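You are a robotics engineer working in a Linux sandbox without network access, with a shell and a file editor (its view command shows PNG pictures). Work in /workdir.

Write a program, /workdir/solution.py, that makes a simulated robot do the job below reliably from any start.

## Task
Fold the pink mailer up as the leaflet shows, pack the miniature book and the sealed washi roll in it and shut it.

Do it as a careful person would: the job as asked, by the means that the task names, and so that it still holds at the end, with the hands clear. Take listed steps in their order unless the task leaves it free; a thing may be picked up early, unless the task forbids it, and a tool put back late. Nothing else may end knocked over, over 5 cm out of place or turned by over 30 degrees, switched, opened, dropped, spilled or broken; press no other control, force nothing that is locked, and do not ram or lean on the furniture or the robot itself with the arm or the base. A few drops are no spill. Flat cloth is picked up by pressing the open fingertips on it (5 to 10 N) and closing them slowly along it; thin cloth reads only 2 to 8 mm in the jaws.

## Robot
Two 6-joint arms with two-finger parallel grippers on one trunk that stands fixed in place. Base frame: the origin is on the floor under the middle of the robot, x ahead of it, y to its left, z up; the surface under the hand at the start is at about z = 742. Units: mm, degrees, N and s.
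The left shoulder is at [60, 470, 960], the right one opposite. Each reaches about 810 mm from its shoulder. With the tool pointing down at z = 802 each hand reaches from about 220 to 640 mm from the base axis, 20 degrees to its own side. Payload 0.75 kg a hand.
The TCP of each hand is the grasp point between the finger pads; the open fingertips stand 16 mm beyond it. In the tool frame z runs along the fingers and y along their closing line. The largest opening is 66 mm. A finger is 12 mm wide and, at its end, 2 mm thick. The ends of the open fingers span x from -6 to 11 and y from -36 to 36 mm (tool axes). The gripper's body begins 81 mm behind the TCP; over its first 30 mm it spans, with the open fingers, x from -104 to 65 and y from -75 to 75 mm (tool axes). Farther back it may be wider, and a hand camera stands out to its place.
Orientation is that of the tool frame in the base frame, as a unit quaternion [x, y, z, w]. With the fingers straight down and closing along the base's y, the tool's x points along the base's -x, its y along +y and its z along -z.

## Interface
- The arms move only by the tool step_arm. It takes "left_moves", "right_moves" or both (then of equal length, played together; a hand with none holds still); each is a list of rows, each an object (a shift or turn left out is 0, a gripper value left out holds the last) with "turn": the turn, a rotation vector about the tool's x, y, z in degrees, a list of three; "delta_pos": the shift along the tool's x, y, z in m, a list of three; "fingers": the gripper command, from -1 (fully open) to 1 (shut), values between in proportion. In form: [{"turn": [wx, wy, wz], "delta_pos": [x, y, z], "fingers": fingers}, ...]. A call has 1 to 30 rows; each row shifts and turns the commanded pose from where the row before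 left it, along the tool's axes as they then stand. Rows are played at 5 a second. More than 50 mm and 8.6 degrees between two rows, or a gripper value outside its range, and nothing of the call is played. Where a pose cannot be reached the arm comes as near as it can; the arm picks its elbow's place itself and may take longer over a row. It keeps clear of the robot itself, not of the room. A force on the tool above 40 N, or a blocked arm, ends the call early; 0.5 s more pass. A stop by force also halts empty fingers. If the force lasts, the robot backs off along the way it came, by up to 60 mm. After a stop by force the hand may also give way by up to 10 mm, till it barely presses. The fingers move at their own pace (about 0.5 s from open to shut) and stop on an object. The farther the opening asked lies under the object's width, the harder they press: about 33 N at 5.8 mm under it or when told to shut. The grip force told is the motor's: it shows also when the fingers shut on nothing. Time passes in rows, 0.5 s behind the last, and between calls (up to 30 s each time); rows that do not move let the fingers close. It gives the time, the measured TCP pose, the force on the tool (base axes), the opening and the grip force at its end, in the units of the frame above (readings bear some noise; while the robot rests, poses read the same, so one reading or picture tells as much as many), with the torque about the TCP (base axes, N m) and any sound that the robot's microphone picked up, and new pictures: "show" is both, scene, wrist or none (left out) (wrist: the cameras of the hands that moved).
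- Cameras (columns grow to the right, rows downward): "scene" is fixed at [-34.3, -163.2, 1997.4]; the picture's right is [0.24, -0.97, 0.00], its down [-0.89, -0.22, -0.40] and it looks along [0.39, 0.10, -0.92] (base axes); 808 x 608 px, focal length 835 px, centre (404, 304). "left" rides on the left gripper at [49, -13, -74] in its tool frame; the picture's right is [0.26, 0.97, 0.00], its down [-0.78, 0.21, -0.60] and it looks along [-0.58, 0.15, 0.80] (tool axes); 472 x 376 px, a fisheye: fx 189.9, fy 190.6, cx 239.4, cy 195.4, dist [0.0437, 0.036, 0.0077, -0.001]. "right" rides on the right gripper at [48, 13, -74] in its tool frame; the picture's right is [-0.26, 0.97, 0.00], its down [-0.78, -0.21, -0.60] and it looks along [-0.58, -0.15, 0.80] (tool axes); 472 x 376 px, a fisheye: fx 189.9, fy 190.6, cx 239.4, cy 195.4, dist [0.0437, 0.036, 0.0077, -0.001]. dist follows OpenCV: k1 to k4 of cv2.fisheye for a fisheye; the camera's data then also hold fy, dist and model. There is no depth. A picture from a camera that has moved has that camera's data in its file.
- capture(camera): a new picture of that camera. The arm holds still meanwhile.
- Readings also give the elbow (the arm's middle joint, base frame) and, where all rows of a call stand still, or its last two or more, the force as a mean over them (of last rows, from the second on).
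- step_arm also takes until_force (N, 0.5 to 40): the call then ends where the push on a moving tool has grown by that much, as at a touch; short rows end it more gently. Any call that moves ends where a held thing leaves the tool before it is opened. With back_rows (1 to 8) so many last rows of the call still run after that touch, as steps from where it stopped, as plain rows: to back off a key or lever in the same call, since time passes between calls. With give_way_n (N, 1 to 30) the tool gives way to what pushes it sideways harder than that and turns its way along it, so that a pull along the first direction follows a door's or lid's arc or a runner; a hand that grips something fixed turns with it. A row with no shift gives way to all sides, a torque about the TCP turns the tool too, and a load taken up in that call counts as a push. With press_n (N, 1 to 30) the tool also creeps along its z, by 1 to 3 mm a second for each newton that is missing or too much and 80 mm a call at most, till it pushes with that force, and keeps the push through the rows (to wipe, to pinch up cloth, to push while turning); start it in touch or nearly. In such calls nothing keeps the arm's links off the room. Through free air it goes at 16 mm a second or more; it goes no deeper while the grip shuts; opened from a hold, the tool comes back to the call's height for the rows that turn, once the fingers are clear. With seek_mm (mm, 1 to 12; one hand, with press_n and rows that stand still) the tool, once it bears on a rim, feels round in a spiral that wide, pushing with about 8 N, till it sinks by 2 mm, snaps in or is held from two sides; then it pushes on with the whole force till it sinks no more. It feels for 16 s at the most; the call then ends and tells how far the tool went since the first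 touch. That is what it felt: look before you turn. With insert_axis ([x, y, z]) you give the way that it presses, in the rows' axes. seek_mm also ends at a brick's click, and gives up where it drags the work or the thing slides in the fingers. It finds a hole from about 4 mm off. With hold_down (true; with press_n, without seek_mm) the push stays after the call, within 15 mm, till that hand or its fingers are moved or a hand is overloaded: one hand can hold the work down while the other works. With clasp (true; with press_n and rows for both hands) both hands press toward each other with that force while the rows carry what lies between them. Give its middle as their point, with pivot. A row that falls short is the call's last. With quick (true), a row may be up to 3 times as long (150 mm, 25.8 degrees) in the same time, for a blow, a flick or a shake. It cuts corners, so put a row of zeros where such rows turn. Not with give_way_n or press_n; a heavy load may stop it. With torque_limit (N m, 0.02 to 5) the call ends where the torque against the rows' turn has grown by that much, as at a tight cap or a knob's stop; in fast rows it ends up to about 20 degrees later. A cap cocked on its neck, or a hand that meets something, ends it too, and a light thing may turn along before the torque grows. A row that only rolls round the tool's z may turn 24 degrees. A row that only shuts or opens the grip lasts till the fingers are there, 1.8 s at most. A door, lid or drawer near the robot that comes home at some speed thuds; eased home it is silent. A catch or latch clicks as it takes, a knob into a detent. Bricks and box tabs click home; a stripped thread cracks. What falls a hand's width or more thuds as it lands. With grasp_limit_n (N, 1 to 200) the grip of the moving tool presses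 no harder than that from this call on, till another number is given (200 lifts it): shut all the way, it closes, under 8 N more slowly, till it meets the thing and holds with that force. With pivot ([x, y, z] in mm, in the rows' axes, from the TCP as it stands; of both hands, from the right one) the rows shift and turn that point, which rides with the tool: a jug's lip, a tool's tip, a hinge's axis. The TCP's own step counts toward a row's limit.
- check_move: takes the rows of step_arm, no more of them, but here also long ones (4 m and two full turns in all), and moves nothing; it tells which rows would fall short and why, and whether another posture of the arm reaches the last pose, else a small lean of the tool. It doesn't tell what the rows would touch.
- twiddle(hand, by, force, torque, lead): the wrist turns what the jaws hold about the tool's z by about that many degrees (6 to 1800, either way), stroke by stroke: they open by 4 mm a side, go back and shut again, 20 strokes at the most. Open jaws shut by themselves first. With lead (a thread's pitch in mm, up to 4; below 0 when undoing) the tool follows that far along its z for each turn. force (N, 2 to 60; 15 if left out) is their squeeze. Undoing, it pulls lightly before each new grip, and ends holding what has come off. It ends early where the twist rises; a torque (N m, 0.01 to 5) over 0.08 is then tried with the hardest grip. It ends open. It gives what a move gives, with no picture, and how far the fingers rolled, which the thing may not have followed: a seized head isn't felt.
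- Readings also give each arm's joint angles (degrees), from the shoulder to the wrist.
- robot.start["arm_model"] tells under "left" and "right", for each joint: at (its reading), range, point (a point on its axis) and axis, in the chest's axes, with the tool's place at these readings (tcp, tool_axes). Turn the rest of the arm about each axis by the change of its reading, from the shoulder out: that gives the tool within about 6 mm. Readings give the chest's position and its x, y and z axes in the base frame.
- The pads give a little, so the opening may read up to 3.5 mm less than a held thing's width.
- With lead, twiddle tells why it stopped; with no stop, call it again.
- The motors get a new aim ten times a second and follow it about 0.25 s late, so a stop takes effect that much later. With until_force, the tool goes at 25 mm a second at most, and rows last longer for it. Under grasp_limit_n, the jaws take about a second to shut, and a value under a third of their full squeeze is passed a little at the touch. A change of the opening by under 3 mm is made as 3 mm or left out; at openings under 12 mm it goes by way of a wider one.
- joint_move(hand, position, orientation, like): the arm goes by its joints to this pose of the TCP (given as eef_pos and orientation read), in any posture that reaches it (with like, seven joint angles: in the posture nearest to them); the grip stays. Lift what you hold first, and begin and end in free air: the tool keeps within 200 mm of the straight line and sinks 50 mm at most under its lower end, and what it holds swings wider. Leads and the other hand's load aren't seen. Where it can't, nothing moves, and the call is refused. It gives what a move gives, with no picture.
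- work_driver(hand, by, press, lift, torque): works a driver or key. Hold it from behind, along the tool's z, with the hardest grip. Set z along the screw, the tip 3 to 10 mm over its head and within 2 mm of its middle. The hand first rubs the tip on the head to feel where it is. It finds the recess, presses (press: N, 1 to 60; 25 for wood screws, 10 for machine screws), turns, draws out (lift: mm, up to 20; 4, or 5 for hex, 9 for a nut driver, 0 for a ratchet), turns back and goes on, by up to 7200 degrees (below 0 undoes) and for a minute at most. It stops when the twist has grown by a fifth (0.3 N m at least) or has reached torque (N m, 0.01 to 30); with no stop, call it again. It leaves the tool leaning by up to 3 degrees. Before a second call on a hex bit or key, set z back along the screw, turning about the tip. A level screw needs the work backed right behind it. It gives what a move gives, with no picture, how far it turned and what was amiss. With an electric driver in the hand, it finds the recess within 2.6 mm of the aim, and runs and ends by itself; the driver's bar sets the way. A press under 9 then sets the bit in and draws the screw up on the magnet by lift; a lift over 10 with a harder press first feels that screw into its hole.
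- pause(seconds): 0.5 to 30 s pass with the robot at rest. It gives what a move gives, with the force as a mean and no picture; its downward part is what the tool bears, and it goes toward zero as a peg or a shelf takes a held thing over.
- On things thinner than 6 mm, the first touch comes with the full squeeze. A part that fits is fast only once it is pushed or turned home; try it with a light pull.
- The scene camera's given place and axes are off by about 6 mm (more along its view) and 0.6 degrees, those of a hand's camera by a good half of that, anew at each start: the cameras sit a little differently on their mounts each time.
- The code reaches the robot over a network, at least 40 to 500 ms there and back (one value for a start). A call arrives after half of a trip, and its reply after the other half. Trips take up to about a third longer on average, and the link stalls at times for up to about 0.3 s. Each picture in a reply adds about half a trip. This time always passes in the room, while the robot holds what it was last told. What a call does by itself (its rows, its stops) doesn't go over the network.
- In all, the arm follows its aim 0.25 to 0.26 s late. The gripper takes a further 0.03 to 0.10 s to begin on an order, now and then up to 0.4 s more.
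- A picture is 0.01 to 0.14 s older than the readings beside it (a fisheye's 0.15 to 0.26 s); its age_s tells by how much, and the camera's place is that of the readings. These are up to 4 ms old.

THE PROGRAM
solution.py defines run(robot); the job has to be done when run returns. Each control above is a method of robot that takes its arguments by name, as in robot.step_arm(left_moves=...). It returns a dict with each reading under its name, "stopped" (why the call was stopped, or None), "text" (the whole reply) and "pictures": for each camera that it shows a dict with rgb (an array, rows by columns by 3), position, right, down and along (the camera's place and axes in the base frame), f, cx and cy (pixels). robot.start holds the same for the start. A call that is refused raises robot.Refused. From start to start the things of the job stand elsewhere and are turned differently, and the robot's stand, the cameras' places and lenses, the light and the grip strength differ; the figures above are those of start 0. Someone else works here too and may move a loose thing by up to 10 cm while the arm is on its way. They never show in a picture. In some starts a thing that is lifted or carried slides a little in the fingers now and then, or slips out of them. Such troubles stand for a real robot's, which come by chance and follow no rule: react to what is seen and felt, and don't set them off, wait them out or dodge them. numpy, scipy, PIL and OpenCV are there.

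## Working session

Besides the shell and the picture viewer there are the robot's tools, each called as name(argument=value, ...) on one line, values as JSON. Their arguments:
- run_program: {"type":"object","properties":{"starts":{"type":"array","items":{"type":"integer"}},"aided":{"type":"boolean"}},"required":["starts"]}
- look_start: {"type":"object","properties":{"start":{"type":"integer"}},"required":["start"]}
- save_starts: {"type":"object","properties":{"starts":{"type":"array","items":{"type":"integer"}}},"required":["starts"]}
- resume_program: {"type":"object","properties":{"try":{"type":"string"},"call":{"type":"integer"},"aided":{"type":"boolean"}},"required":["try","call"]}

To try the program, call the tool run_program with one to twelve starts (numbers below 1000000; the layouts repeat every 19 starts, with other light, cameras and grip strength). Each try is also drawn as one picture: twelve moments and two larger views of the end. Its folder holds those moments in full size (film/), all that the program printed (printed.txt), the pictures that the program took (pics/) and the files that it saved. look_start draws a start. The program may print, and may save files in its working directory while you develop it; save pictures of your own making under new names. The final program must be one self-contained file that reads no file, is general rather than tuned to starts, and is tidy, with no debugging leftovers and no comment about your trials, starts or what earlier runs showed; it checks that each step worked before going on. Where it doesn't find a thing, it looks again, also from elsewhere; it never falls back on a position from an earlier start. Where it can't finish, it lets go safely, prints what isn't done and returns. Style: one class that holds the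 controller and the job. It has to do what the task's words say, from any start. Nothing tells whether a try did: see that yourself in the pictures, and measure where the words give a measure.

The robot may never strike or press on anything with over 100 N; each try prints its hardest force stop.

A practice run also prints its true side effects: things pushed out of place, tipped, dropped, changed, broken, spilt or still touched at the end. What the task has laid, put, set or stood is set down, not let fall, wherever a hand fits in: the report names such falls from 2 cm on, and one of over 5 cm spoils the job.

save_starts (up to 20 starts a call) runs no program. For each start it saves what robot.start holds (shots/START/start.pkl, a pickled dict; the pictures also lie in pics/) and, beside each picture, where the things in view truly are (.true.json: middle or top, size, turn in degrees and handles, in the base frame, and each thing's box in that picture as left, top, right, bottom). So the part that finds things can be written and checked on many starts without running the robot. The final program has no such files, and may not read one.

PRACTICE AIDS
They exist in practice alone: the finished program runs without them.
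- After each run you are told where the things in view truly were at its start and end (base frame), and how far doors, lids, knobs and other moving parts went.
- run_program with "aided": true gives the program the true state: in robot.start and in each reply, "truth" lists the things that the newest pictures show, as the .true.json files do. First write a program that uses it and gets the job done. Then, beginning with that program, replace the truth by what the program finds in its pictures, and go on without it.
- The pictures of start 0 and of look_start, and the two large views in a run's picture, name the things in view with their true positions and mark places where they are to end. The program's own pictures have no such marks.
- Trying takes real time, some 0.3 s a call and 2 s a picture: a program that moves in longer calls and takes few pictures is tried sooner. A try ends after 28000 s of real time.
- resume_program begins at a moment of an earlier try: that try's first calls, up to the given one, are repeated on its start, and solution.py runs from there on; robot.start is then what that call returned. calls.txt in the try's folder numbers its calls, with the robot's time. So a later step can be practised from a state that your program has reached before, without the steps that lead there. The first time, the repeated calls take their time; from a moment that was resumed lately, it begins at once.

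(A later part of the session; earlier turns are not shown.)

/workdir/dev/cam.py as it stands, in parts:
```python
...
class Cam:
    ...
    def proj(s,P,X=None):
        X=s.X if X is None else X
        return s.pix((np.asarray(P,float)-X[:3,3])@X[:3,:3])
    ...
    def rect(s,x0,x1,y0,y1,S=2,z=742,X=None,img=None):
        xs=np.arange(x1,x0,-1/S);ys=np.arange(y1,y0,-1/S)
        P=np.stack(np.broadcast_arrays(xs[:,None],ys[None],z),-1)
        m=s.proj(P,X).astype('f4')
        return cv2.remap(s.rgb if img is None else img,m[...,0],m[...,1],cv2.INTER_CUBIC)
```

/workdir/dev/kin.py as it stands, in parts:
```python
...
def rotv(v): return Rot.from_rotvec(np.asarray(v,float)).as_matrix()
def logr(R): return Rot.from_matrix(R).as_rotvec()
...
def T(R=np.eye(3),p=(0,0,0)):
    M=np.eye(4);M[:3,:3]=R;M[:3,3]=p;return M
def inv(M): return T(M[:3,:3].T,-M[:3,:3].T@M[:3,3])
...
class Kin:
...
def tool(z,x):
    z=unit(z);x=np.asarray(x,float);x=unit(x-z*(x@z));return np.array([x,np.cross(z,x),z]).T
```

View /workdir/tmp/a.png

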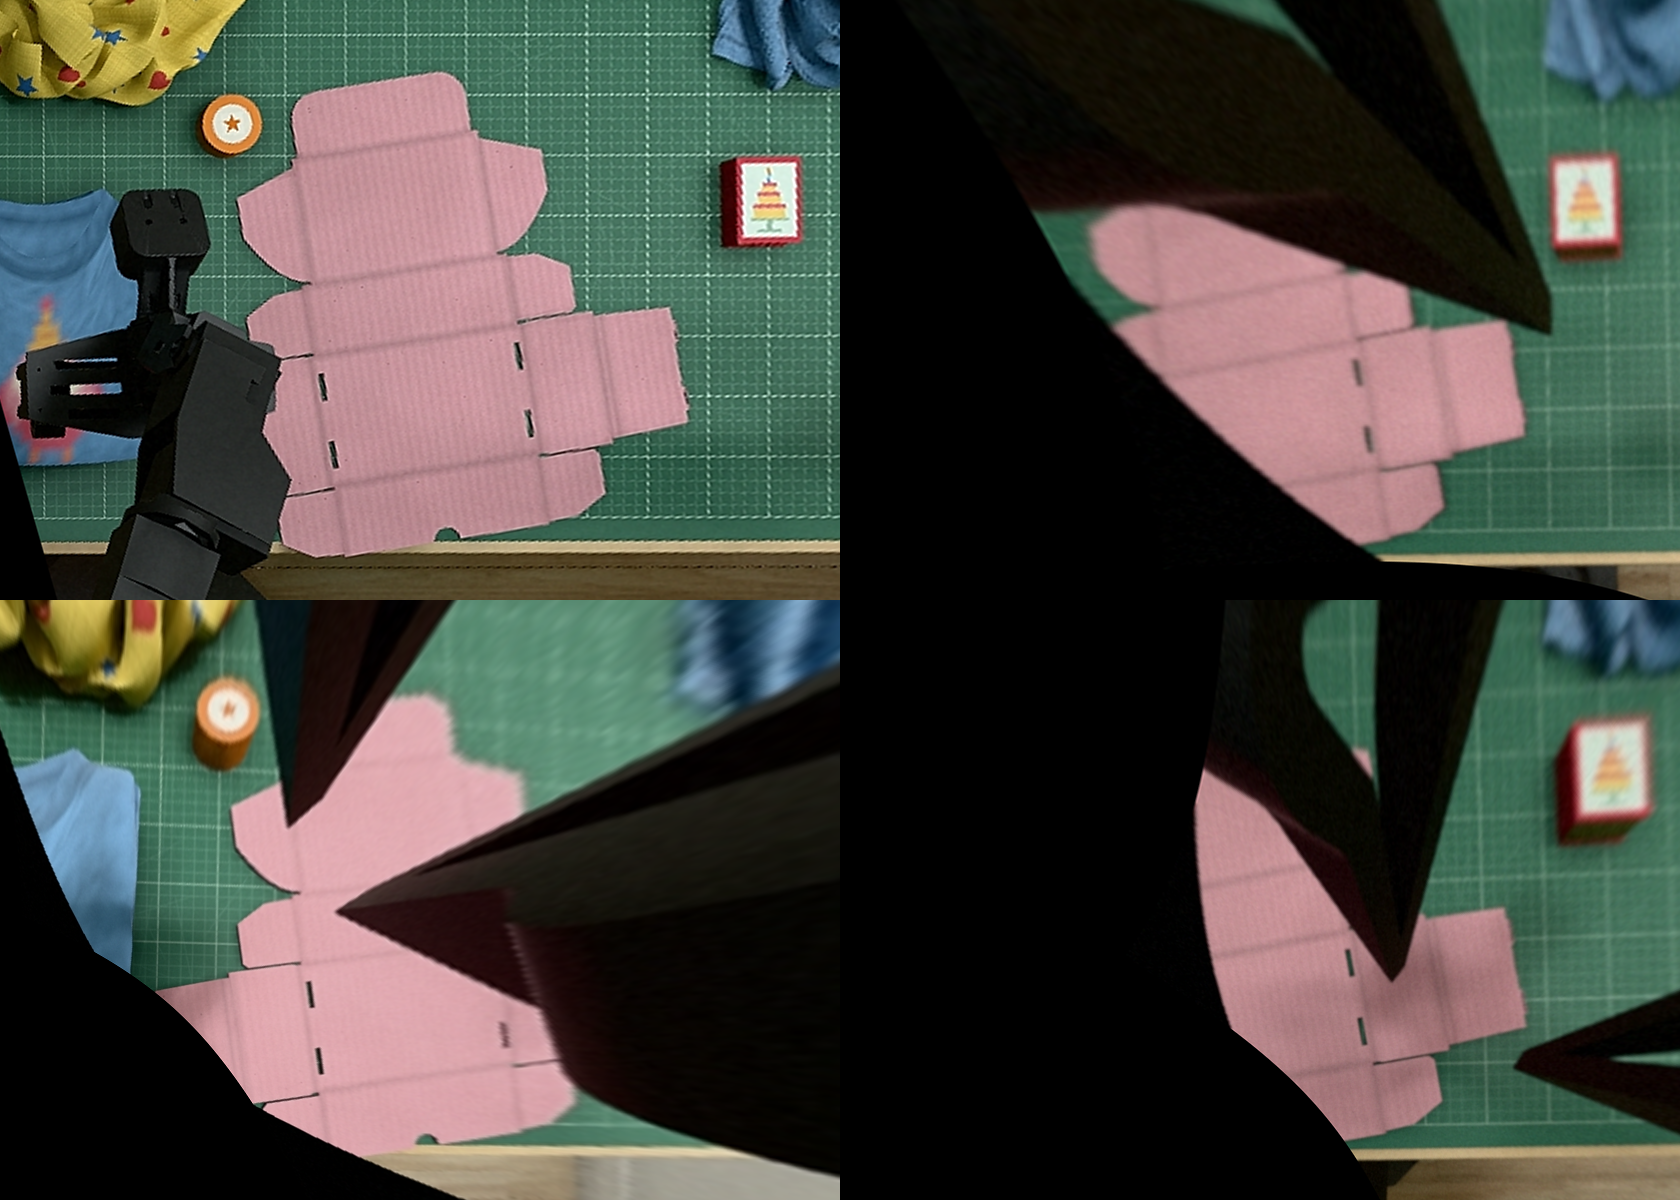

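```bash
cd /workdir; cat > dev/fit.py <<'E'
from cam import *
HALF=[(-102.5,0),(-104,5.5),(-107.5,8.8),(-112.5,10),(-112.5,85),(-111,85),(-110,110),(-96,135),(-59,135),(-56,132),(-56,88),(-53,88),(-53,147),(-50,147),(-47,211),
      (47,211),(50,147),(53,147),(53,88),(56,88),(56,132),(59,135),(96,135),(110,110),(111,85),(114,80),(117,88),(124,100),(134,111),(161,127),(195,127),(212,77),(217,77),(218,73),(251,73),(261,70.5),(269,63),(271.5,53),(271.5,0)]
OUT=np.array(HALF+[(u,-v) for u,v in HALF[-2:0:-1]],float)
def sample_poly(poly,step=5,closed=True,trim=2):
    P=[];D=[]
    for a,b in zip(poly,np.roll(poly,-1,0) if closed else poly[1:]):
        L=np.linalg.norm(b-a)
        if L<2*trim+1: continue
        n=max(1,int((L-2*trim)/step))
        for t in (trim+(np.arange(n)+.5)*(L-2*trim)/n)/L: P.append(a+(b-a)*t);D.append((b-a)/L)
    return np.array(P),np.array(D)
def feats(cam):
    f=cam.rgb.astype('f4');s=f.sum(2)
    cam.red=(f[...,0]-f[...,1])/(s+30);cam.lum=s/3
    b=cv2.GaussianBlur(cam.red,(0,0),1.5);l=cv2.GaussianBlur(cam.lum,(0,0),1.)
    cam.mat=((b<-.06)&(l>25)&(cv2.GaussianBlur(f[...,1]-f[...,2],(0,0),1.5)>0)).astype('u1')
    cam.pink=((b>.05)&(l>70)).astype('u1')
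    r=np.log(f[...,0]+.5*f[...,1]+.5*f[...,2]+20)
    cam.ridge=(cv2.GaussianBlur(r,(0,0),.7)-cv2.GaussianBlur(r,(0,0),2.2))
    cam.matin=cv2.erode(cam.mat,np.ones((7,7),'u1'))
    cam.rg=f[...,0]-f[...,1]
def samp(img,px):
    sh=px.shape[:-1];p=px.reshape(-1,1,2).astype('f4')
    if len(p)==0: return np.zeros(sh)
    out=np.concatenate([cv2.remap(img.astype('f4',copy=False),p[i:i+30000],None,cv2.INTER_LINEAR) for i in range(0,len(p),30000)])
    return out.reshape(sh)
def normals(cam,X,P,D):
    p=cam.proj(P,X);t=cam.proj(P+D*.5,X)-p;t/=np.linalg.norm(t,axis=1,keepdims=True)+1e-9
    return p,np.c_[t[:,1],-t[:,0]]
def peak(resp,ts):
    i=np.clip(resp.argmax(1),1,len(ts)-2);k=np.arange(len(i))
    a,b,c=resp[k,i-1],resp[k,i],resp[k,i+1]
    return ts[i]+np.clip((a-c)/(2*(a-2*b+c)-1e-9),-.5,.5)*(ts[1]-ts[0]),b
def match_outline(cam,X,P,D,L):
    p,n=normals(cam,X,P,D)
    o=cam.proj(P+np.cross([0,0,1],D)*.5,X)-p;n*=np.sign((o*n).sum(1))[:,None]
    ts=np.arange(-L-3,L+3.1,.5);q=p[:,None]+n[:,None]*ts[:,None]
    g=samp(cam.rg,q);pk=samp(cam.pink,q);mt=samp(cam.mat,q)
    resp=(g[:,4:-8]-g[:,8:-4])*(pk[:,:-12]>.5)*(mt[:,12:]>.5)*(1-.3*np.abs(ts[6:-6])/L)
    t,b=peak(resp,ts[6:-6]);ok=b>15
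    return P[ok],(p+n*t[:,None])[ok],n[ok]
def grid_pts(g):
    P=[];D=[];ox,oy,sx,sy=g
    for i in range(4,18):
        for y in np.arange(-14,14,.5)+.25: P.append((ox+sx*i,oy+sy*y,742));D.append((0,1,0))
    for j in range(-14,15):
        for x in np.arange(4,18,.5)+.25: P.append((ox+sx*x,oy+sy*j,742));D.append((1,0,0))
    return np.array(P,float),np.array(D,float)
def match_grid(cam,X,P,D,L):
    p,n=normals(cam,X,P,D)
    N=np.cross([0,0,1],D);sc=((cam.proj(P+N,X)-p)*n).sum(1)
    ok=(np.abs(sc)>.22)&(samp(cam.matin,p)>.99);P,D,p,n,N,sc=P[ok],D[ok],p[ok],n[ok],N[ok],sc[ok]
    ts=np.arange(-L-.5,L+.6,.5);al=np.arange(-10,10.1,2)
    q=cam.proj(P[:,None]+D[:,None]*al[:,None],X)[:,None]+(n[:,None]*ts[:,None])[:,:,None]
    m=samp(cam.matin,q);resp=(samp(cam.ridge,q)*m).sum(2)/np.maximum(m.sum(2),8)
    t,b=peak(resp,ts);ok=(b>.025)&(np.abs(t)<L)
    return np.flatnonzero(ok),P[ok],(p+n*t[:,None])[ok],n[ok],D[ok],b[ok]
def pert(X,x): return T(rotv(np.radians(x[3:6]))@X[:3,:3],X[:3,3]+x[:3])
def solve(fun,x,sig,c,prior=None,it=4):
    x=np.array(x,float);x0=x.copy() if prior is None else prior
    for _ in range(it):
        r=fun(x);J=np.array([(fun(x+d)-r)/.01 for d in np.eye(len(x))*.01]).T
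        w=1/(1+(r/c)**2);H=J.T@(J*w[:,None])+np.diag(1/np.asarray(sig,float)**2)
        x-=np.linalg.solve(H,J.T@(w*r)+(x-x0)/np.asarray(sig,float)**2)
    return x,fun(x),np.linalg.inv(H)
E
cat > tmp/an3.py <<'E'
import sys;sys.path.insert(0,'dev')
from fit import *
import pickle
np.set_printoptions(precision=1,suppress=True,linewidth=200)
s,log=pickle.load(open('runs/003_start6/log.pkl','rb'))
B=T(rotv([0,0,np.radians(9)]),[356.7,0,744.5])
P,D=sample_poly(OUT);P=np.c_[P,0*P[:,0]]@B[:3,:3].T+B[:3,3];D=np.c_[D,0*D[:,0]]@B[:3,:3].T
res=[]
for i,(r,c) in enumerate(log):
  for h,pc in r['pictures'].items():
    cam=Cam(pc);feats(cam);x=np.zeros(6)
    for L in (20,14,8,4,3):
        Q,px,n=match_outline(cam,pert(cam.X,x),P,D,L)
        x,e,C=solve(lambda x:((cam.proj(Q,pert(cam.X,x))-px)*n).sum(1),x,[8,8,8,3,3,3],L/5,np.zeros(6))
    res.append((i,h,x))
    if h=='scene' or i<4: print(i,h,x,len(e),np.median(np.abs(e)).round(2))
    if h=='scene' and i==0 or (i,h)==(17,'left'):
        im=cam.rect(200,700,-400,300,4,X=pert(cam.X,x),img=cam.ridge*cam.matin)
        for ax,o in ((1,700),(0,300)):
            pr=im.sum(ax);co=o-np.arange(len(pr))/4
            best=max(((abs((np.maximum(pr,0)**2*np.exp(2j*np.pi*co/s)).sum()),s) for s in np.arange(48,52,.02)))[1]
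            print('pitch',best,np.angle((np.maximum(pr,0)**2*np.exp(2j*np.pi*co/best)).sum())*best/2/np.pi)
pickle.dump(res,open('tmp/res3.pkl','wb'))
E
python3 tmp/an3.py
```

```text
0 scene [-2.8 -7.7 -1.9  0.4  0.  -0.1] 181 0.1
pitch 49.960000000000306 14.725298782842117
pitch 49.84000000000029 15.499600493876612
0 right [ 4.8  1.1 -8.1  1.7  0.  -0.9] 87 0.23
0 left [-2.2 -4.2 -6.7 -1.1 -1.5  1.6] 71 0.23
1 right [-0.2 -5.2 -6.4  2.1 -0.1 -1.1] 96 0.28
1 left [-3.1  0.2 -0.9  0.1 -0.1  1.5] 86 0.07
2 right [ 8.1 -0.3 -1.3  0.5  0.4 -1.9] 121 0.36
2 left [-4.7 -4.6  3.7 -1.2 -0.7  1.5] 100 0.1
3 right [ 2.  -1.5 -4.9  1.  -0.9 -1.5] 97 0.12
3 left [-6.4 -5.   4.1 -0.5 -0.4  1.7] 97 0.13
17 scene [ 3.2 -6.4 -2.3  0.3  0.3 -0.2] 177 0.13
pitch 49.66000000000026 17.358113210650377
pitch 49.960000000000306 13.80350613891853
18 scene [ 1.4 -6.1 -2.3  0.3  0.3 -0. ] 160 0.1
19 scene [ 2.5 -5.8 -2.7  0.3  0.3 -0.1] 161 0.12
20 scene [ 2.7 -6.2 -2.2  0.3  0.3 -0.2] 170 0.15
```

```bash
cd /workdir; cat > tmp/an4.py <<'E'
import sys;sys.path.insert(0,'dev')
from fit import *
import pickle
np.set_printoptions(precision=1,suppress=True,linewidth=200)
s,log=pickle.load(open('runs/003_start6/log.pkl','rb'))
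res=pickle.load(open('tmp/res3.pkl','rb'))
P0,D0=sample_poly(OUT);P0=np.c_[P0,0*P0[:,0]];D0=np.c_[D0,0*D0[:,0]]
cams=[]
for i,h,x in res:
    cam=Cam(log[i][0]['pictures'][h]);feats(cam);cam.x=x;cam.h=h;cam.i=i;cams.append(cam)
g=np.array([14.,14.5,50,50,0,0]);B=T(rotv([0,0,np.radians(9)]),[356.7,0,744.])
P=P0@B[:3,:3].T+B[:3,3];D=D0@B[:3,:3].T
def gw(G,g): return (G*[g[2]/50,g[3]/50,1]+[g[0],g[1],g[5]])@rotv([0,0,np.radians(g[4])]).T
G0,GD=grid_pts([0,0,50,50])
for it in range(5):
    H=0;b=0
    for cam in cams:
        X=pert(cam.X,cam.x);Q,px,n=match_outline(cam,X,P,D,3)
        _,GQ,gp,gn,_,st=match_grid(cam,X,gw(G0,g),GD,3 if it<2 else 2)
        GQ=((GQ@rotv([0,0,np.radians(g[4])]))-[g[0],g[1],g[5]])/[g[2]/50,g[3]/50,1]
        def f(z):
            X=pert(cam.X,z[:6]);return np.r_[((cam.proj(Q,X)-px)*n).sum(1),((cam.proj(gw(GQ,z[6:]),X)-gp)*gn).sum(1)]*3
        z,e,C=solve(f,np.r_[cam.x,g],[1e3]*6+[1e-4]*6,1.5);cam.x=z[:6]
        J=np.array([(f(z+d)-e)/.01 for d in np.eye(12)*.01]).T;w=1/(1+(e/1.5)**2);A=J.T@(J*w[:,None]);bb=J.T@(w*e)
        H=H+A[6:,6:]-A[6:,:6]@np.linalg.solve(A[:6,:6],A[:6,6:]);b=b+bb[6:]-A[6:,:6]@np.linalg.solve(A[:6,:6],bb[:6])
        cam.info=(len(Q),len(GQ),np.median(np.abs(e[:len(Q)])).round(2),np.median(np.abs(e[len(Q):])).round(2));cam.C=C[:6,:6]
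    g-=np.linalg.solve(H,b);print(np.round(g,2).tolist())
data={}
for h in ('left','right'):
    K=Kin(s['arm_model'][h]);data[h]=[]
    for cam in cams:
        if cam.h!=h: continue
        r=log[cam.i][0];q=np.radians(np.array(r[h+'_joint angles'])[J6])
        Xr=T(Rot.from_quat(r[h+'_orientation']).as_matrix(),r[h+'_eef_pos']);Xt=pert(cam.X,cam.x)@inv(cam.X)@Xr
        E=inv(Xr)@Xt
        print(h[0],cam.i,Xt[:3,3]-Xr[:3,3],cam.x[3:],'tool',E[:3,3],np.degrees(logr(E[:3,:3])),[float(a) for a in cam.info],np.degrees(q).round().astype(int))
        data[h].append((q,Xr,cam.X,pert(cam.X,cam.x),cam.C))
pickle.dump((s['arm_model'],data),open('tmp/cal6.pkl','wb'))
E
python3 tmp/an4.py
```

```text
[14.96, 14.58, 49.91, 49.89, 0.02, -0.3]
[15.48, 14.73, 49.86, 49.84, 0.02, -0.41]
[15.78, 14.82, 49.83, 49.82, 0.01, -0.52]
[15.96, 14.87, 49.81, 49.81, 0.01, -0.58]
[16.08, 14.88, 49.8, 49.8, 0.0, -0.62]
l 0 [ 0.5 -3.8  0.7] [-0.4 -1.3  1.5] tool [-0.5 -3.8 -0.7] [ 0.4 -1.3 -1.5] [71.0, 69.0, 0.59, 0.35] [ 26  -3 116  -1  68  26]
l 1 [-3.   1.7 -1.2] [ 0.1 -0.1  1.5] tool [ 0.4  3.6 -0.9] [ 0.3 -0.9 -1.1] [86.0, 72.0, 0.17, 0.16] [ 38  25 121 101  10  -7]
l 2 [-4.5 -4.3  3.5] [-1.3 -0.7  1.3] tool [ 5.8 -2.2 -3.6] [ 1.3 -0.4 -1.4] [100.0, 78.0, 0.39, 0.3] [ 41  26 105  -8  19  88]
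l 3 [-4.  -4.   3.8] [-0.7 -0.4  1.5] tool [-2.9 -5.3 -3. ] [-0.7 -0.7 -1.4] [97.0, 38.0, 0.44, 1.79] [ 39  17 116  19  21 -35]
l 4 [-1.  -3.7  1.2] [-1.  -1.   1.2] tool [ 2.  -3.4 -0.7] [ 1.1 -0.9 -1.2] [121.0, 71.0, 0.25, 0.23] [ 39  13 119   2  32  55]
l 5 [-3.5 -5.6  1. ] [-2.  -0.2  0.6] tool [ 5.4 -3.2 -2.4] [ 1.3  0.7 -1.4] [98.0, 36.0, 0.37, 0.61] [ 61   8 132 -43  34 130]
l 6 [ 0.1 -1.5  0.6] [-0.3 -0.3  1.5] tool [-0.3 -1.6  0. ] [ 0.2 -0.9 -1.3] [140.0, 40.0, 0.62, 0.55] [ 38  25 113  37  33   0]
l 7 [-2.7  0.3 -4.5] [-0.2 -0.6  1.5] tool [3.  3.2 2.9] [ 0.1 -1.3 -1. ] [118.0, 44.0, 0.49, 1.3] [ 29  15 132  79  22 -32]
l 8 [-0.7 -2.2 -4.5] [-0.4 -0.2  1.8] tool [-0.1  0.1  5.1] [-0.2 -1.1 -1.4] [92.0, 31.0, 0.68, 0.4] [ 29  20 113  37  49 -45]
l 9 [-0.9 -5.4  1.5] [-1.  -0.7  1.3] tool [-2.8 -4.9 -0.9] [ 0.2 -1.2 -1.4] [156.0, 51.0, 0.31, 0.48] [ 46   7 127   0  35   8]
l 10 [-2.8 -5.5  0.2] [-1.6 -0.6  0.8] tool [ 6.  -0.7 -1.2] [ 1.2  0.7 -1.3] [107.0, 47.0, 0.43, 0.35] [ 61  10 128 -31  36 143]
l 11 [-0.5 -3.9  0.2] [-0.5 -1.   1.6] tool [-0.  -4.   0.3] [ 0.4 -1.3 -1.4] [154.0, 77.0, 0.56, 0.32] [ 42  19 107  11  52  28]
l 12 [-4.3 -2.7  4.8] [-0.7 -0.6  1.3] tool [ 3.4 -3.8 -4.7] [ 0.5 -1.  -1.2] [115.0, 49.0, 0.31, 0.42] [ 35  24 114  23  11  28]
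l 13 [ 0.  -0.7  0.2] [ 0.  -0.1  1.5] tool [-0.4 -0.6  0.2] [-0.6 -0.6 -1.3] [156.0, 42.0, 0.4, 0.4] [ 29  20 126  59  27 -58]
l 14 [-1.2 -1.9  0.5] [-0.5 -1.1  1.7] tool [ 2.3 -0.2 -0.1] [ 1.5 -0.6 -1.4] [120.0, 82.0, 0.46, 0.37] [34 34 84 14 53 78]
l 15 [-2.4 -4.1  2.6] [-0.4 -0.7  1.6] tool [-2.4 -4.3 -2.2] [-0.6 -0.8 -1.6] [92.0, 73.0, 0.53, 0.86] [ 34  36  85   6  57 -28]
l 16 [-2.2 -5.3  1.8] [-1.5 -0.8  0.9] tool [-0.4 -5.6 -2.1] [ 0.8 -1.2 -1.3] [60.0, 51.0, 0.22, 0.26] [ 42  33  97 -17  34  34]
l 17 [-1.8  0.5 -1.6] [ 0.4 -0.2  1.8] tool [-1.5  1.8  0.8] [ 1.3 -0.4 -1.2] [172.0, 89.0, 0.54, 0.28] [ 40  18 112  63  36  81]
l 18 [-1.6  0.6 -1.4] [ 0.4 -0.1  1.8] tool [-1.4  1.6  0.7] [ 1.3 -0.4 -1.2] [186.0, 115.0, 0.48, 0.23] [ 40  18 113  63  36  81]
l 19 [-1.6  0.6 -1. ] [ 0.4 -0.1  1.8] tool [-1.1  1.6  0.3] [ 1.3 -0.4 -1.3] [149.0, 109.0, 0.34, 0.24] [ 40  18 113  63  36  81]
l 20 [-1.4  0.5 -0.7] [ 0.5 -0.1  1.7] tool [-0.8  1.4  0.1] [ 1.2 -0.5 -1.2] [147.0, 111.0, 0.34, 0.24] [ 40  18 113  63  36  81]
r 0 [ 2.4  2.1 -4.8] [ 1.3 -0.5 -1. ] tool [-2.5  2.1  4.7] [-1.3 -0.5  0.9] [87.0, 152.0, 1.01, 0.27] [ 26  -2 114   0  68  26]
r 1 [-0.5 -2.7 -4.6] [ 1.2  0.4 -1.2] tool [-0.9 -3.4  4. ] [-0.   0.7  1.5] [96.0, 152.0, 0.66, 0.27] [ 46  19 114 -30  34 124]
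r 2 [ 7.7 -2.1 -1.6] [ 0.5 -0.5 -2.2] tool [-3.  -7.   2.7] [ 1.  -1.   1.9] [120.0, 63.0, 1.45, 0.36] [ 46  17 129  47   7 -43]
r 3 [ 2.9 -1.9 -3.5] [ 1.  -0.3 -1.6] tool [-3.3 -1.3  3.4] [-1.  -0.3  1.6] [98.0, 92.0, 0.35, 0.38] [ 40  27 104   6  34  62]
r 4 [ 2.5 -1.2 -3.7] [ 0.6 -0.4 -1.7] tool [-3.8  0.1  2.6] [-1.3 -0.2  1.4] [122.0, 107.0, 0.31, 0.26] [ 33  27 103  33  46  55]
r 5 [ 0.2 -1.  -4.7] [ 1.1 -0.1 -1.2] tool [-1.3 -0.6  4.6] [-1.1  0.5  1.1] [70.0, 108.0, 2.57, 0.36] [47 27 98  7 57 79]
r 6 [ 6.7 -3.4 -3.4] [-0.3 -0.2 -2.4] tool [-0.9 -7.8  2.4] [ 1.5 -0.5  1.8] [115.0, 83.0, 1.09, 0.27] [ 36  10 141  94  18 -97]
r 7 [ 5.1 -1.8 -2.4] [ 0.8 -0.8 -2. ] tool [-4.9 -2.8  2. ] [-0.6 -1.7  1.5] [115.0, 120.0, 0.49, 0.35] [ 28  27 100  37  36   3]
r 8 [ 0.5 -8.5 -3.3] [-0.7  0.5 -2.5] tool [-6.2 -6.5 -1.7] [ 0.8 -1.8  1.8] [86.0, 69.0, 0.45, 0.69] [ 26  27 120 111  17 -38]
r 9 [ 5.6 -2.1 -3.4] [ 0.3 -0.7 -2.3] tool [-5.8 -3.2  2.1] [-0.3 -1.8  1.5] [108.0, 121.0, 0.62, 0.35] [ 22  27 111  53  37 -14]
r 10 [ 1.9  1.  -3.5] [ 1.8 -0.1 -0.7] tool [-0.9  0.3  4. ] [-0.6 -1.2  1.4] [81.0, 94.0, 0.68, 0.47] [ 45  22 106 -26  36  10]
r 11 [ 5.3 -1.4 -1.8] [ 1.1 -0.8 -1.7] tool [-3.7 -3.9  2.2] [-0.2 -1.6  1.5] [107.0, 79.0, 0.59, 0.63] [ 35  31 100  22  29  -5]
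r 12 [ 2.1 -2.1 -3.1] [ 1.4 -0.1 -1.1] tool [-1.2 -2.2  3.5] [-0.9 -0.   1.5] [93.0, 103.0, 0.48, 0.24] [ 41  30  98 -22  32  71]
r 13 [ 5.6 -1.9 -4.3] [ 0.1 -0.6 -2.1] tool [-6.5 -1.8  2.7] [-0.6 -1.3  1.7] [163.0, 112.0, 0.63, 0.45] [ 45  17 129  50  26  17]
r 14 [ 6.1  0.6 -3.2] [ 0.5 -0.6 -2.2] tool [-5.5 -3.2  2.8] [ 0.  -1.7  1.5] [136.0, 85.0, 0.58, 0.39] [ 25  16 119  46  43 -30]
r 15 [ 4.  -6.1 -3.8] [ 0.2 -0.3 -2.3] tool [-7.6 -2.3  2.1] [-0.6 -1.4  1.8] [104.0, 146.0, 0.71, 0.26] [ 30  19 118  56  11  32]
r 16 [ 3.8  0.  -4.3] [ 0.7 -0.7 -1.9] tool [-4.4 -0.7  3.5] [-1.1 -1.2  1.4] [115.0, 75.0, 0.35, 0.32] [ 31  18 116  31  45  17]
r 17 [ 0.8 -0.5 -4.9] [ 1.3  0.  -0.8] tool [-0.8 -0.5  4.9] [-1.3  0.   0.8] [147.0, 136.0, 0.41, 0.55] [56 39 71  0 70 56]
r 18 [ 0.6  3.8 -4.6] [ 1.9  0.2 -1. ] tool [-3.8 -0.5  4.6] [-0.2 -1.9  1. ] [165.0, 90.0, 0.38, 0.48] [ 56  39  71   0  70 -34]
r 19 [ 1.   3.8 -4.4] [ 1.7  0.2 -0.9] tool [-3.8 -1.   4.4] [-0.2 -1.7  0.9] [86.0, 56.0, 0.25, 0.35] [ 56  39  70   0  70 -34]
r 20 [ 1.6 -0.8 -4.2] [ 1.4  0.2 -0.9] tool [-1.5 -0.8  4.2] [-1.4  0.2  0.9] [113.0, 108.0, 0.9, 0.37] [56 40 70  0 70 56]
```

```bash
cd /workdir; cat > tmp/an5.py <<'E'
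import sys;sys.path.insert(0,'dev')
from fit import *
import pickle
np.set_printoptions(precision=2,suppress=True,linewidth=200)
am,data=pickle.load(open('tmp/cal6.pkl','rb'))
for h in data:
  K=Kin(am[h]);print(h);D=data[h]
  Cm=inv(D[0][1])@D[0][2];print(Cm[:3].tolist())
  def grav(q):
    X,J,P=K.fk(q,True);A=J[3:].T
    ms=[((P[1]+P[2])/2,1.4,2),((P[2]+P[4])/2,1.0,3),(P[4],.4,4),(X[:3,3]-X[:3,2]*115-X[:3,0]*8,1.1,6)]
    return np.array([sum(np.cross(c-P[i],[0,0,-9.8*m])@A[i] for c,m,k in ms if k>i) for i in range(6)])/1000
  G=np.array([grav(d[0]) for d in D]);qs=np.array([d[0] for d in D]);S=np.sign(np.diff(np.vstack([K.q0,qs]),axis=0))
  print(G.mean(0),G.std(0))
  for mode in ('off','off+g','off+g+sg','off+g+dir'):
    def f(x,raw=False):
        out=[]
        for k,(q,Xr,Xc,Xt,C) in enumerate(D):
            dq=x[:6]+x[12:18]*G[k]+x[18:24]*np.tanh(G[k]/.05)+x[24:30]*S[k]
            Y=K.fk(q+np.radians(dq))@inv(K.fk(q))@Xr@T(rotv(np.radians(x[9:12])),x[6:9])@Cm
            Y[:3,3]+=x[30:33]
            e=np.r_[Y[:3,3]-Xt[:3,3],np.degrees(logr(Y[:3,:3]@Xt[:3,:3].T))]
            out.append(e if raw else np.linalg.solve(np.linalg.cholesky(C*4+np.diag([.3]*3+[.05]*3)**2),e))
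        return np.concatenate(out)
    sig=[2]*6+[3]*3+[.4]*3+[.5 if '+g' in mode else 1e-5]*6+[.5 if 'sg' in mode else 1e-5]*6+[.5 if 'dir' in mode else 1e-5]*6+[1]*3
    x,e,_=solve(f,np.zeros(33),sig,2)
    print(mode,np.median(np.abs(f(x,True).reshape(-1,6)),0),'\n  ',x[:6],x[6:12],'\n  ',x[12:18],x[18:24]+x[24:30],x[30:])
E
python3 tmp/an5.py
```

```text
left
[[0.2571237523660274, -0.7749852136652747, -0.577308664900677, 47.744368961065845], [0.9663780433132971, 0.2067708246713041, 0.15283750674069477, -12.415016103824428], [0.000923780913897353, -0.5971965712099637, 0.8020943846978894, -74.02298702194742]]
[ 0.    9.35  4.56 -0.08  0.09  0.02] [0.   1.46 0.52 0.18 0.2  0.02]
off [0.56 0.23 0.37 0.07 0.09 0.06] 
   [ 0.15 -0.02 -0.12 -0.38 -0.99  1.69] [ 0.05 -0.74 -1.9   0.29 -0.05 -0.05] 
   [ 0.  0.  0.  0.  0. -0.] [-0.  0. -0. -0.  0. -0.] [-3.37 -0.94 -1.79]
off+g [0.63 0.27 0.36 0.07 0.07 0.08] 
   [ 0.21 -0.15 -0.14 -0.37 -1.03  1.74] [-0.   -0.7  -1.43  0.28 -0.03 -0.05] 
   [ 0.    0.    0.02  0.21  0.2  -0.05] [-0.  0. -0. -0. -0. -0.] [-2.86 -0.72 -1.58]
off+g+sg [0.67 0.31 0.35 0.07 0.08 0.07] 
   [ 0.22 -0.13 -0.12 -0.37 -1.02  1.74] [-0.03 -0.69 -1.47  0.29 -0.04 -0.05] 
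   [ 0.    0.    0.02  0.09  0.17 -0.01] [-0.   -0.01 -0.01  0.03  0.02  0.01] [-2.85 -0.68 -1.63]
off+g+dir [0.64 0.27 0.37 0.08 0.06 0.06] 
   [ 0.22 -0.04 -0.26 -0.38 -1.02  1.76] [ 0.06 -0.71 -1.55  0.29 -0.04 -0.07] 
   [ 0.   -0.01  0.04  0.18  0.16 -0.04] [-0.01  0.02 -0.   -0.04 -0.02 -0.06] [-2.86 -0.57 -1.67]
right
[[-0.25586359692386706, -0.7760275994178067, -0.5764676788086369, 48.61398930053497], [0.9667126351433315, -0.20495759783651743, -0.15316352092884591, 12.896213989300577], [0.0007076887857800379, -0.5964675582384352, 0.8026368737764682, -73.92650207489623]]
[ 0.   10.24  4.7  -0.05  0.08  0.02] [0.   1.8  0.66 0.15 0.18 0.02]
off [0.45 0.2  0.15 0.05 0.1  0.05] 
   [-0.42 -0.26  0.4   1.36 -1.08  0.02] [-2.23 -1.54  4.1   0.17 -0.37 -0.02] 
   [ 0.  0.  0. -0. -0.  0.] [ 0.  0. -0.  0. -0.  0.] [-1.64 -0.46 -0.53]
off+g [0.42 0.19 0.11 0.04 0.09 0.07] 
   [-0.38 -0.3   0.23  1.34 -1.11  0.06] [-2.23 -1.62  3.81  0.18 -0.36 -0.01] 
   [ 0.   -0.    0.05 -0.16 -0.08  0.41] [-0. -0. -0.  0. -0.  0.] [-1.24 -0.45 -0.86]
off+g+sg [0.45 0.17 0.15 0.04 0.1  0.06] 
   [-0.39 -0.3   0.23  1.34 -1.1   0.03] [-2.26 -1.6   3.88  0.18 -0.36 -0.02] 
   [ 0.   -0.    0.05 -0.1  -0.04  0.01] [-0.   -0.02  0.01  0.01 -0.    0.13] [-1.32 -0.43 -0.88]
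off+g+dir [0.41 0.17 0.14 0.03 0.09 0.06] 
   [-0.36 -0.28  0.23  1.34 -1.13  0.08] [-2.21 -1.62  3.8   0.18 -0.35 -0.02] 
   [ 0.   -0.    0.05 -0.21 -0.08  0.34] [-0.   -0.01 -0.01  0.01 -0.01  0.02] [-1.15 -0.53 -0.77]
```

```bash
cd /workdir; cat > tmp/an6.py <<'E'
import sys;sys.path.insert(0,'dev')
from fit import *
import pickle
np.set_printoptions(precision=2,suppress=True,linewidth=200)
s,log=pickle.load(open('runs/003_start6/log.pkl','rb'))
for h in ('left','right'):
    K=Kin(s['arm_model'][h]);rows=[]
    print(s[h+'_orientation'],s[h+'_ft_force'],s[h+'_torque'])
    for r,c in log:
        q=np.radians(np.array(r[h+'_joint angles'])[J6]);X,J,_=K.fk(q,True)
        tau=J[:3].T@r[h+'_ft_force']/1000+J[3:].T@r[h+'_torque']
        rows.append((q,c[h],tau))
    def f(x,full=False):
        out=[]
        for q,c,tau in rows:
            C=pert(K.M,x[:6])@inv(K.M)@c
            qc,_=K.ik(C,q);out.append(np.degrees(q-qc))
        out=np.array(out);tau=np.array([r[2] for r in rows])
        if full: return out,tau
        return ((out-tau*x[6:12]-x[12:18])*[5,5,5,1,2,1]).ravel()
    x,e,_=solve(f,np.r_[np.zeros(6),.7,.7,.7,5,5,5,np.zeros(6)],[5]*6+[10]*6+[1]*6,1,it=6)
    print(h,x[:6],'kp',np.degrees(1/x[6:12]),x[12:],np.median(np.abs(e.reshape(-1,6)),0))
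    o,t=f(x,True);print(np.c_[o,t][:14])
E
python3 tmp/an6.py
```

```text
[-0.002, 1.0, -0.008, -0.009] [-0.6, -0.7, 0.1] [0.01, -0.03, 0.0]
left [-1.17 -0.    5.36  0.72 -0.74  0.29] kp [-230.66  480.31  223.58  429.77  680.66   17.53] [-0.16 -0.01  0.57 -0.3   0.03  0.05] [0.66 1.76 0.57 0.24 0.15 0.24]
[[-0.37 -0.36  0.57  0.33  0.79 -0.81  0.03  0.05  1.07  0.11  0.71  0.02]
 [-0.27  0.05  0.7  -0.26 -0.01 -0.36  0.33 -0.86  0.16 -0.04  0.26 -0.02]
 [-0.27 -0.1   1.02 -0.05 -0.09 -0.17 -0.17 -0.01  1.26  0.1   0.58  0.09]
 [ 0.22  1.07  0.25 -0.57 -0.06  0.6  -0.18  0.46 -1.06  0.15 -0.67  0.11]
 [ 0.12  1.11  0.39 -0.34 -0.1  -0.17  0.14  0.47 -1.3  -0.01 -0.89 -0.05]
 [-0.37  0.37  0.64  0.17 -0.14 -0.71  0.35  0.49 -0.95 -0.06 -0.8  -0.  ]
 [ 0.12 -0.22  1.   -0.61 -0.29  0.62  0.26 -0.35  1.01 -0.2   0.55 -0.07]
 [ 0.17  0.73  0.41  0.24 -0.07 -0.57 -0.53  0.31 -1.45  0.16 -0.49 -0.04]
 [-0.32 -0.04  0.69 -0.23  0.11  0.17  0.12  0.37  1.6  -0.3   0.69  0.03]
 [-0.13  1.07  0.12 -0.17 -0.05  0.23 -0.27  0.12 -1.46 -0.06 -0.86  0.01]
 [-0.   -0.23  0.95 -0.33  0.19  0.6  -0.25  0.14  1.27  0.16  0.57  0.02]
 [-0.18 -0.14  0.97 -0.3  -0.02 -0.33 -0.06  0.22  1.26 -0.17  0.66 -0.  ]
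 [-0.13 -0.17  0.04 -0.31  0.43  0.19 -0.35 -0.53 -0.55  0.04 -0.16  0.05]
 [-0.15  0.2   0.01 -0.32 -0.01 -0.2  -0.02 -1.17 -2.22  0.25 -0.61 -0.09]]
[-0.002, 1.0, -0.006, -0.004] [-0.4, 0.2, 0.0] [-0.01, -0.01, -0.03]
right [-0.02  0.02  2.19  0.5  -0.19 -0.03] kp [   156.87     89.95    207.75   -546.41 -45481.29    -29.43] [-0.01 -0.09  0.09 -0.    0.08  0.04] [0.49 1.54 0.58 0.18 0.27 0.21]
[[ 0.34  1.08 -0.63 -0.02  0.69  0.22 -0.29  0.49 -1.08 -0.22 -0.89 -0.03]
 [-0.35 -0.44  0.36  0.6   0.28 -1.05 -0.37 -0.16  0.9   0.09  0.67  0.07]
 [ 0.37 -0.21 -0.19 -0.16 -0.16  0.33 -0.07 -0.21 -0.36 -0.08 -0.22 -0.09]
 [ 0.26 -0.27  0.39 -0.1   0.14  0.23  0.6   0.27  1.59  0.13  0.83  0.01]
 [ 0.12 -0.3   0.3   0.16  0.13 -0.1   0.11 -0.26  0.89 -0.18  0.51 -0.03]
 [-0.18 -0.34  0.59  0.01 -0.13  0.01 -0.37  0.34  1.41 -0.14  0.75  0.04]
 [ 0.11  0.66 -0.19 -0.19 -0.01  0.   -0.25  0.17 -1.2   0.12 -0.3  -0.03]
 [ 0.03 -0.41  0.48 -0.08  0.3  -0.11  0.31 -0.03  1.34 -0.13  0.68  0.  ]
 [ 0.3   0.1  -0.17 -0.07 -0.05  0.4  -0.3  -0.29 -0.8   0.06  0.02 -0.04]
 [ 0.16  0.45  0.29 -0.21  0.15  0.11  0.15  1.02  1.02 -0.22  0.1  -0.02]
 [-0.03  1.02  0.18 -0.24  0.13  0.32  0.09  0.71 -0.38  0.08 -0.47  0.06]
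 [ 0.02 -0.23  0.35  0.22  0.35 -0.23 -0.01 -0.28  1.12 -0.13  0.63 -0.03]
 [-0.25  1.31  0.43  0.61 -0.06 -0.64 -0.17  1.38  0.74  0.09  0.03  0.02]
 [-0.02  0.48 -0.35 -1.38 -0.    1.47  0.19  0.5  -0.96  0.06 -0.49 -0.09]]
```

```bash
cd /workdir; cat > solution.py <<'E'
import sys; sys.path.insert(0,'/workdir/dev')
from kin import *
import pickle
def run(robot):
    s=robot.start; log=[]
    K={h:Kin(s['arm_model'][h]) for h in ('left','right')}
    cmd={}
    D=[0,0,-1];B=[-1,0,0]
    for h,sg in (('left',1),('right',-1)):
        cmd[h]=T(tool(D,B),[350,330*sg,950])
        r=robot.joint_move(hand=h,position=cmd[h][:3,3].tolist(),orientation=[0,1,0,0],like=s[h+'_joint angles'])
    print(r['text'])
    print(robot.check_move(left_moves=[{'delta_pos':[-1.,0,0]}]))
    def go(show='none',grip=None,v=30,tag='',**tg):
        n=1
        for h,X in tg.items():
            D=inv(cmd[h])@X
            n=max(n,int(np.ceil(np.linalg.norm(D[:3,3])/v)),int(np.ceil(np.degrees(np.linalg.norm(logr(D[:3,:3])))/v*4.2)))
        a={}
        for h,X in tg.items():
            X0=cmd[h];w=logr(X0[:3,:3].T@X[:3,:3]);rows=[]
            for i in range(1,n+1):
                Y=T(X0[:3,:3]@rotv(w*i/n),X0[:3,3]+(X[:3,3]-X0[:3,3])*i/n)
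                D=inv(cmd[h])@Y;cmd[h]=Y
                rows.append({'delta_pos':(D[:3,3]/1000).tolist(),'turn':np.degrees(logr(D[:3,:3])).tolist()})
                if grip is not None: rows[-1]['fingers']=grip
            a[h+'_moves']=rows+[{'delta_pos':[0,0,0]}]*(1 if show=='none' else 3)
        r=robot.step_arm(show=show,**a)
        log.append((r,{h:cmd[h].copy() for h in cmd},tag))
        if r['stopped']: print(len(log),r['stopped'])
    rng=np.random.default_rng(1)
    for k in range(8):
        tg={}
        for h,sg in (('left',1),('right',-1)):
            p=[rng.uniform(270,480),sg*rng.uniform(130,220),rng.uniform(810,860)]
            yaw=np.radians(rng.uniform(-60,60))
            tg[h]=T(tool([rng.uniform(-.3,.4),-sg*rng.uniform(0,.4),-1],[-np.cos(yaw),np.sin(yaw),0]),p)
        go(show='both' if k==0 else 'wrist',tag='cal',**tg)
        for j in range(4):
            x={h:np.r_[rng.normal(size=3)*10,rng.normal(size=3)*.03] for h in tg}
            go(v=4,tag='slow',**{h:T(rotv(x[h][3:])@tg[h][:3,:3],tg[h][:3,3]+x[h][:3]) for h in tg})
    go(left=T(tool([0,-1,-.9],[0,-1,1]),[330,170,900]),right=T(tool(D,B),[350,-40,850]))
    for g in (1,-1):
        for a in (np.arange(-135,136,45) if g==1 else np.arange(135,-136,-45)):
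            a=np.radians(a);X=T(tool(D,[-np.cos(a+.9),-np.sin(a+.9),0]),[350,-20,790])
            go(right=X,grip=g)
            go(right=X,left=T(tool([0,-1,-.5],[0,-1,2]),[345,100,870]),show='both',tag='carve')
            go(left=T(tool([0,-1,-.5],[0,-1,2]),[345,140,870]))
    pickle.dump((dict(s),[(dict(r),c,t) for r,c,t in log]),open('log.pkl','wb'))
E
```

```text
(no output)
```

run_program(starts=[9])

```text
start 9: the program ran to its end; ended at 192 s after 86 calls; force stops 0; side effects: none; picture: runs/004_start9/film.png
truly, at the start (base frame, mm): pink mailer middle [368.0, 77.0, 743.0], turned -102.0 degrees; miniature book middle [433.0, -163.0, 751.0], turned -29.0 degrees; pink mailer inside top [372.0, 76.0, 745.0], turned -102.0 degrees; sealed washi roll middle [521.0, 274.0, 750.0], turned -79.0 degrees; pink mailer right wall top middle [338.0, -71.0, 743.0], turned to 0.0 degrees (shut 90.0, open 0.0); pink mailer right inner wall middle [331.0, -102.0, 743.0], turned to 0.0 degrees (shut 90.0, open 0.0); pink mailer right outer wall middle [345.0, -38.0, 743.0], turned to -0.0 degrees (shut 90.0, open 0.0); pink mailer right back ear middle [427.0, -46.0, 743.0], turned to 0.0 degrees (shut 90.0, open 0.0); pink mailer right front ear middle [266.0, -13.0, 743.0], turned to -0.0 degrees (shut 90.0, open 0.0); folded blue t-shirt middle [369.0, 470.0, 773.0], turned -89.0 degrees; pink mailer right lid wing middle [511.0, -53.0, 743.0], turned to 0.0 degrees (shut 90.0, open 0.0); yellow napkin middle [612.0, 434.0, 766.0], its own corners [[637.0, 530.0, 768.0], [604.0, 429.0, 742.0], [666.0, 334.0, 742.0], [678.0, 500.0, 742.0]], 29% lying open; pink mailer left inner wall middle [405.0, 257.0, 743.0], turned to 0.0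 degrees (shut 90.0, open 0.0); folded blue t-shirt middle [379.0, 475.0, 752.0], turned -91.0 degrees; pink mailer back wall middle [450.0, 60.0, 743.0], turned to -0.0 degrees (shut 90.0, open 0.0); pink mailer front wall middle [287.0, 94.0, 743.0], turned to 0.0 degrees (shut 90.0, open 0.0)
truly, at the end (base frame, mm): pink mailer middle [368.0, 77.0, 743.0], turned -102.0 degrees; miniature book middle [433.0, -163.0, 751.0], turned -29.0 degrees; pink mailer inside top [372.0, 76.0, 745.0], turned -102.0 degrees; sealed washi roll middle [521.0, 274.0, 750.0], turned -79.0 degrees; pink mailer right outer wall middle [345.0, -38.0, 743.0], turned to -0.0 degrees (shut 90.0, open 0.0); pink mailer right wall top middle [338.0, -71.0, 743.0], turned to 0.0 degrees (shut 90.0, open 0.0); pink mailer right inner wall middle [331.0, -102.0, 743.0], turned to 0.0 degrees (shut 90.0, open 0.0); pink mailer right back ear middle [427.0, -46.0, 743.0], turned to 0.0 degrees (shut 90.0, open 0.0); pink mailer right front ear middle [266.0, -13.0, 743.0], turned to -0.0 degrees (shut 90.0, open 0.0); pink mailer left outer wall middle [392.0, 193.0, 743.0], turned to -0.0 degrees (shut 90.0, open 0.0); pink mailer back wall middle [450.0, 60.0, 743.0], turned to -0.0 degrees (shut 90.0, open 0.0); pink mailer left front ear middle [310.0, 200.0, 743.0], turned to -0.0 degrees (shut 90.0, open 0.0); pink mailer front wall middle [287.0, 94.0, 743.0], turned to 0.0 degrees (shut 90.0, open 0.0); pink mailer left wall top middle [399.0, 225.0, 743.0], turned to 0.0 degrees (shut 90.0, open 0.0); pink mailer right lid wing middle [511.0, -53.0, 743.0], turned to 0.0 degrees (shut 90.0, open 0.0); pink mailer left back ear middle [471.0, 167.0, 743.0], turned to 0.0 degrees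 (shut 90.0, open 0.0)
truly, parts that move: pink mailer right wall top turns from 90 (shut) to 0 (open) degrees: 0 at the start, 0 to 0 on the way, 0 at the end; pink mailer right inner wall turns from 90 (shut) to 0 (open) degrees: 0 at the start, 0 to 0 on the way, 0 at the end; pink mailer right outer wall turns from 90 (shut) to 0 (open) degrees: -0 at the start, -0 to -0 on the way, -0 at the end; pink mailer right back ear turns from 90 (shut) to 0 (open) degrees: 0 at the start, 0 to 0 on the way, 0 at the end; pink mailer right front ear turns from 90 (shut) to 0 (open) degrees: -0 at the start, -0 to -0 on the way, -0 at the end; pink mailer right lid wing turns from 90 (shut) to 0 (open) degrees: 0 at the start, 0 to 0 on the way, 0 at the end; pink mailer left inner wall turns from 90 (shut) to 0 (open) degrees: 0 at the start, 0 to 0 on the way, 0 at the end; pink mailer back wall turns from 90 (shut) to 0 (open) degrees: -0 at the start, -0 to -0 on the way, -0 at the end
clock: 3.4
left_eef_pos: [349.4, 331.1, 942.9]
left_orientation: [0.0, 1.0, 0.007, -0.012]
left_ft_force: [4.9, -1.4, 0.9]
left_torque: [0.03, 0.14, -0.02]
left_opening: 66.1
left_grip_force: 0.0
left_joint angles: [25.7, -1.6, 0.0, 114.9, -0.1, 68.3, 25.7]
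left_elbow: [106.1, 448.0, 1262.2]
right_eef_pos: [349.4, -329.2, 943.4]
right_orientation: [0.0, 1.0, -0.004, -0.01]
right_ft_force: [4.8, 2.2, 0.5]
right_torque: [-0.02, 0.1, -0.01]
right_opening: 66.1
right_grip_force: 0.0
right_joint angles: [25.9, -1.7, 0.0, 115.0, 0.1, 68.0, 25.8]
right_elbow: [105.0, -448.0, 1262.0]
chest position: [0.1, -0.0, 960.0]
chest axes: [[1.0, 0.0, 0.0], [0.0, 1.0, 0.0], [0.0, 0.0, 1.0]]
{'stopped': None, 'text': 'left hand would fall short: row 1 (row 1: the arm is stretched; short by 732.0 mm and 0.0 degrees; no clear posture reaches the last pose from here)', 'left hand would fall short': 'row 1 (row 1: the arm is stretched; short by 732.0 mm and 0.0 degrees; no clear posture reaches the last pose from here)', 'pictures': {}}
```

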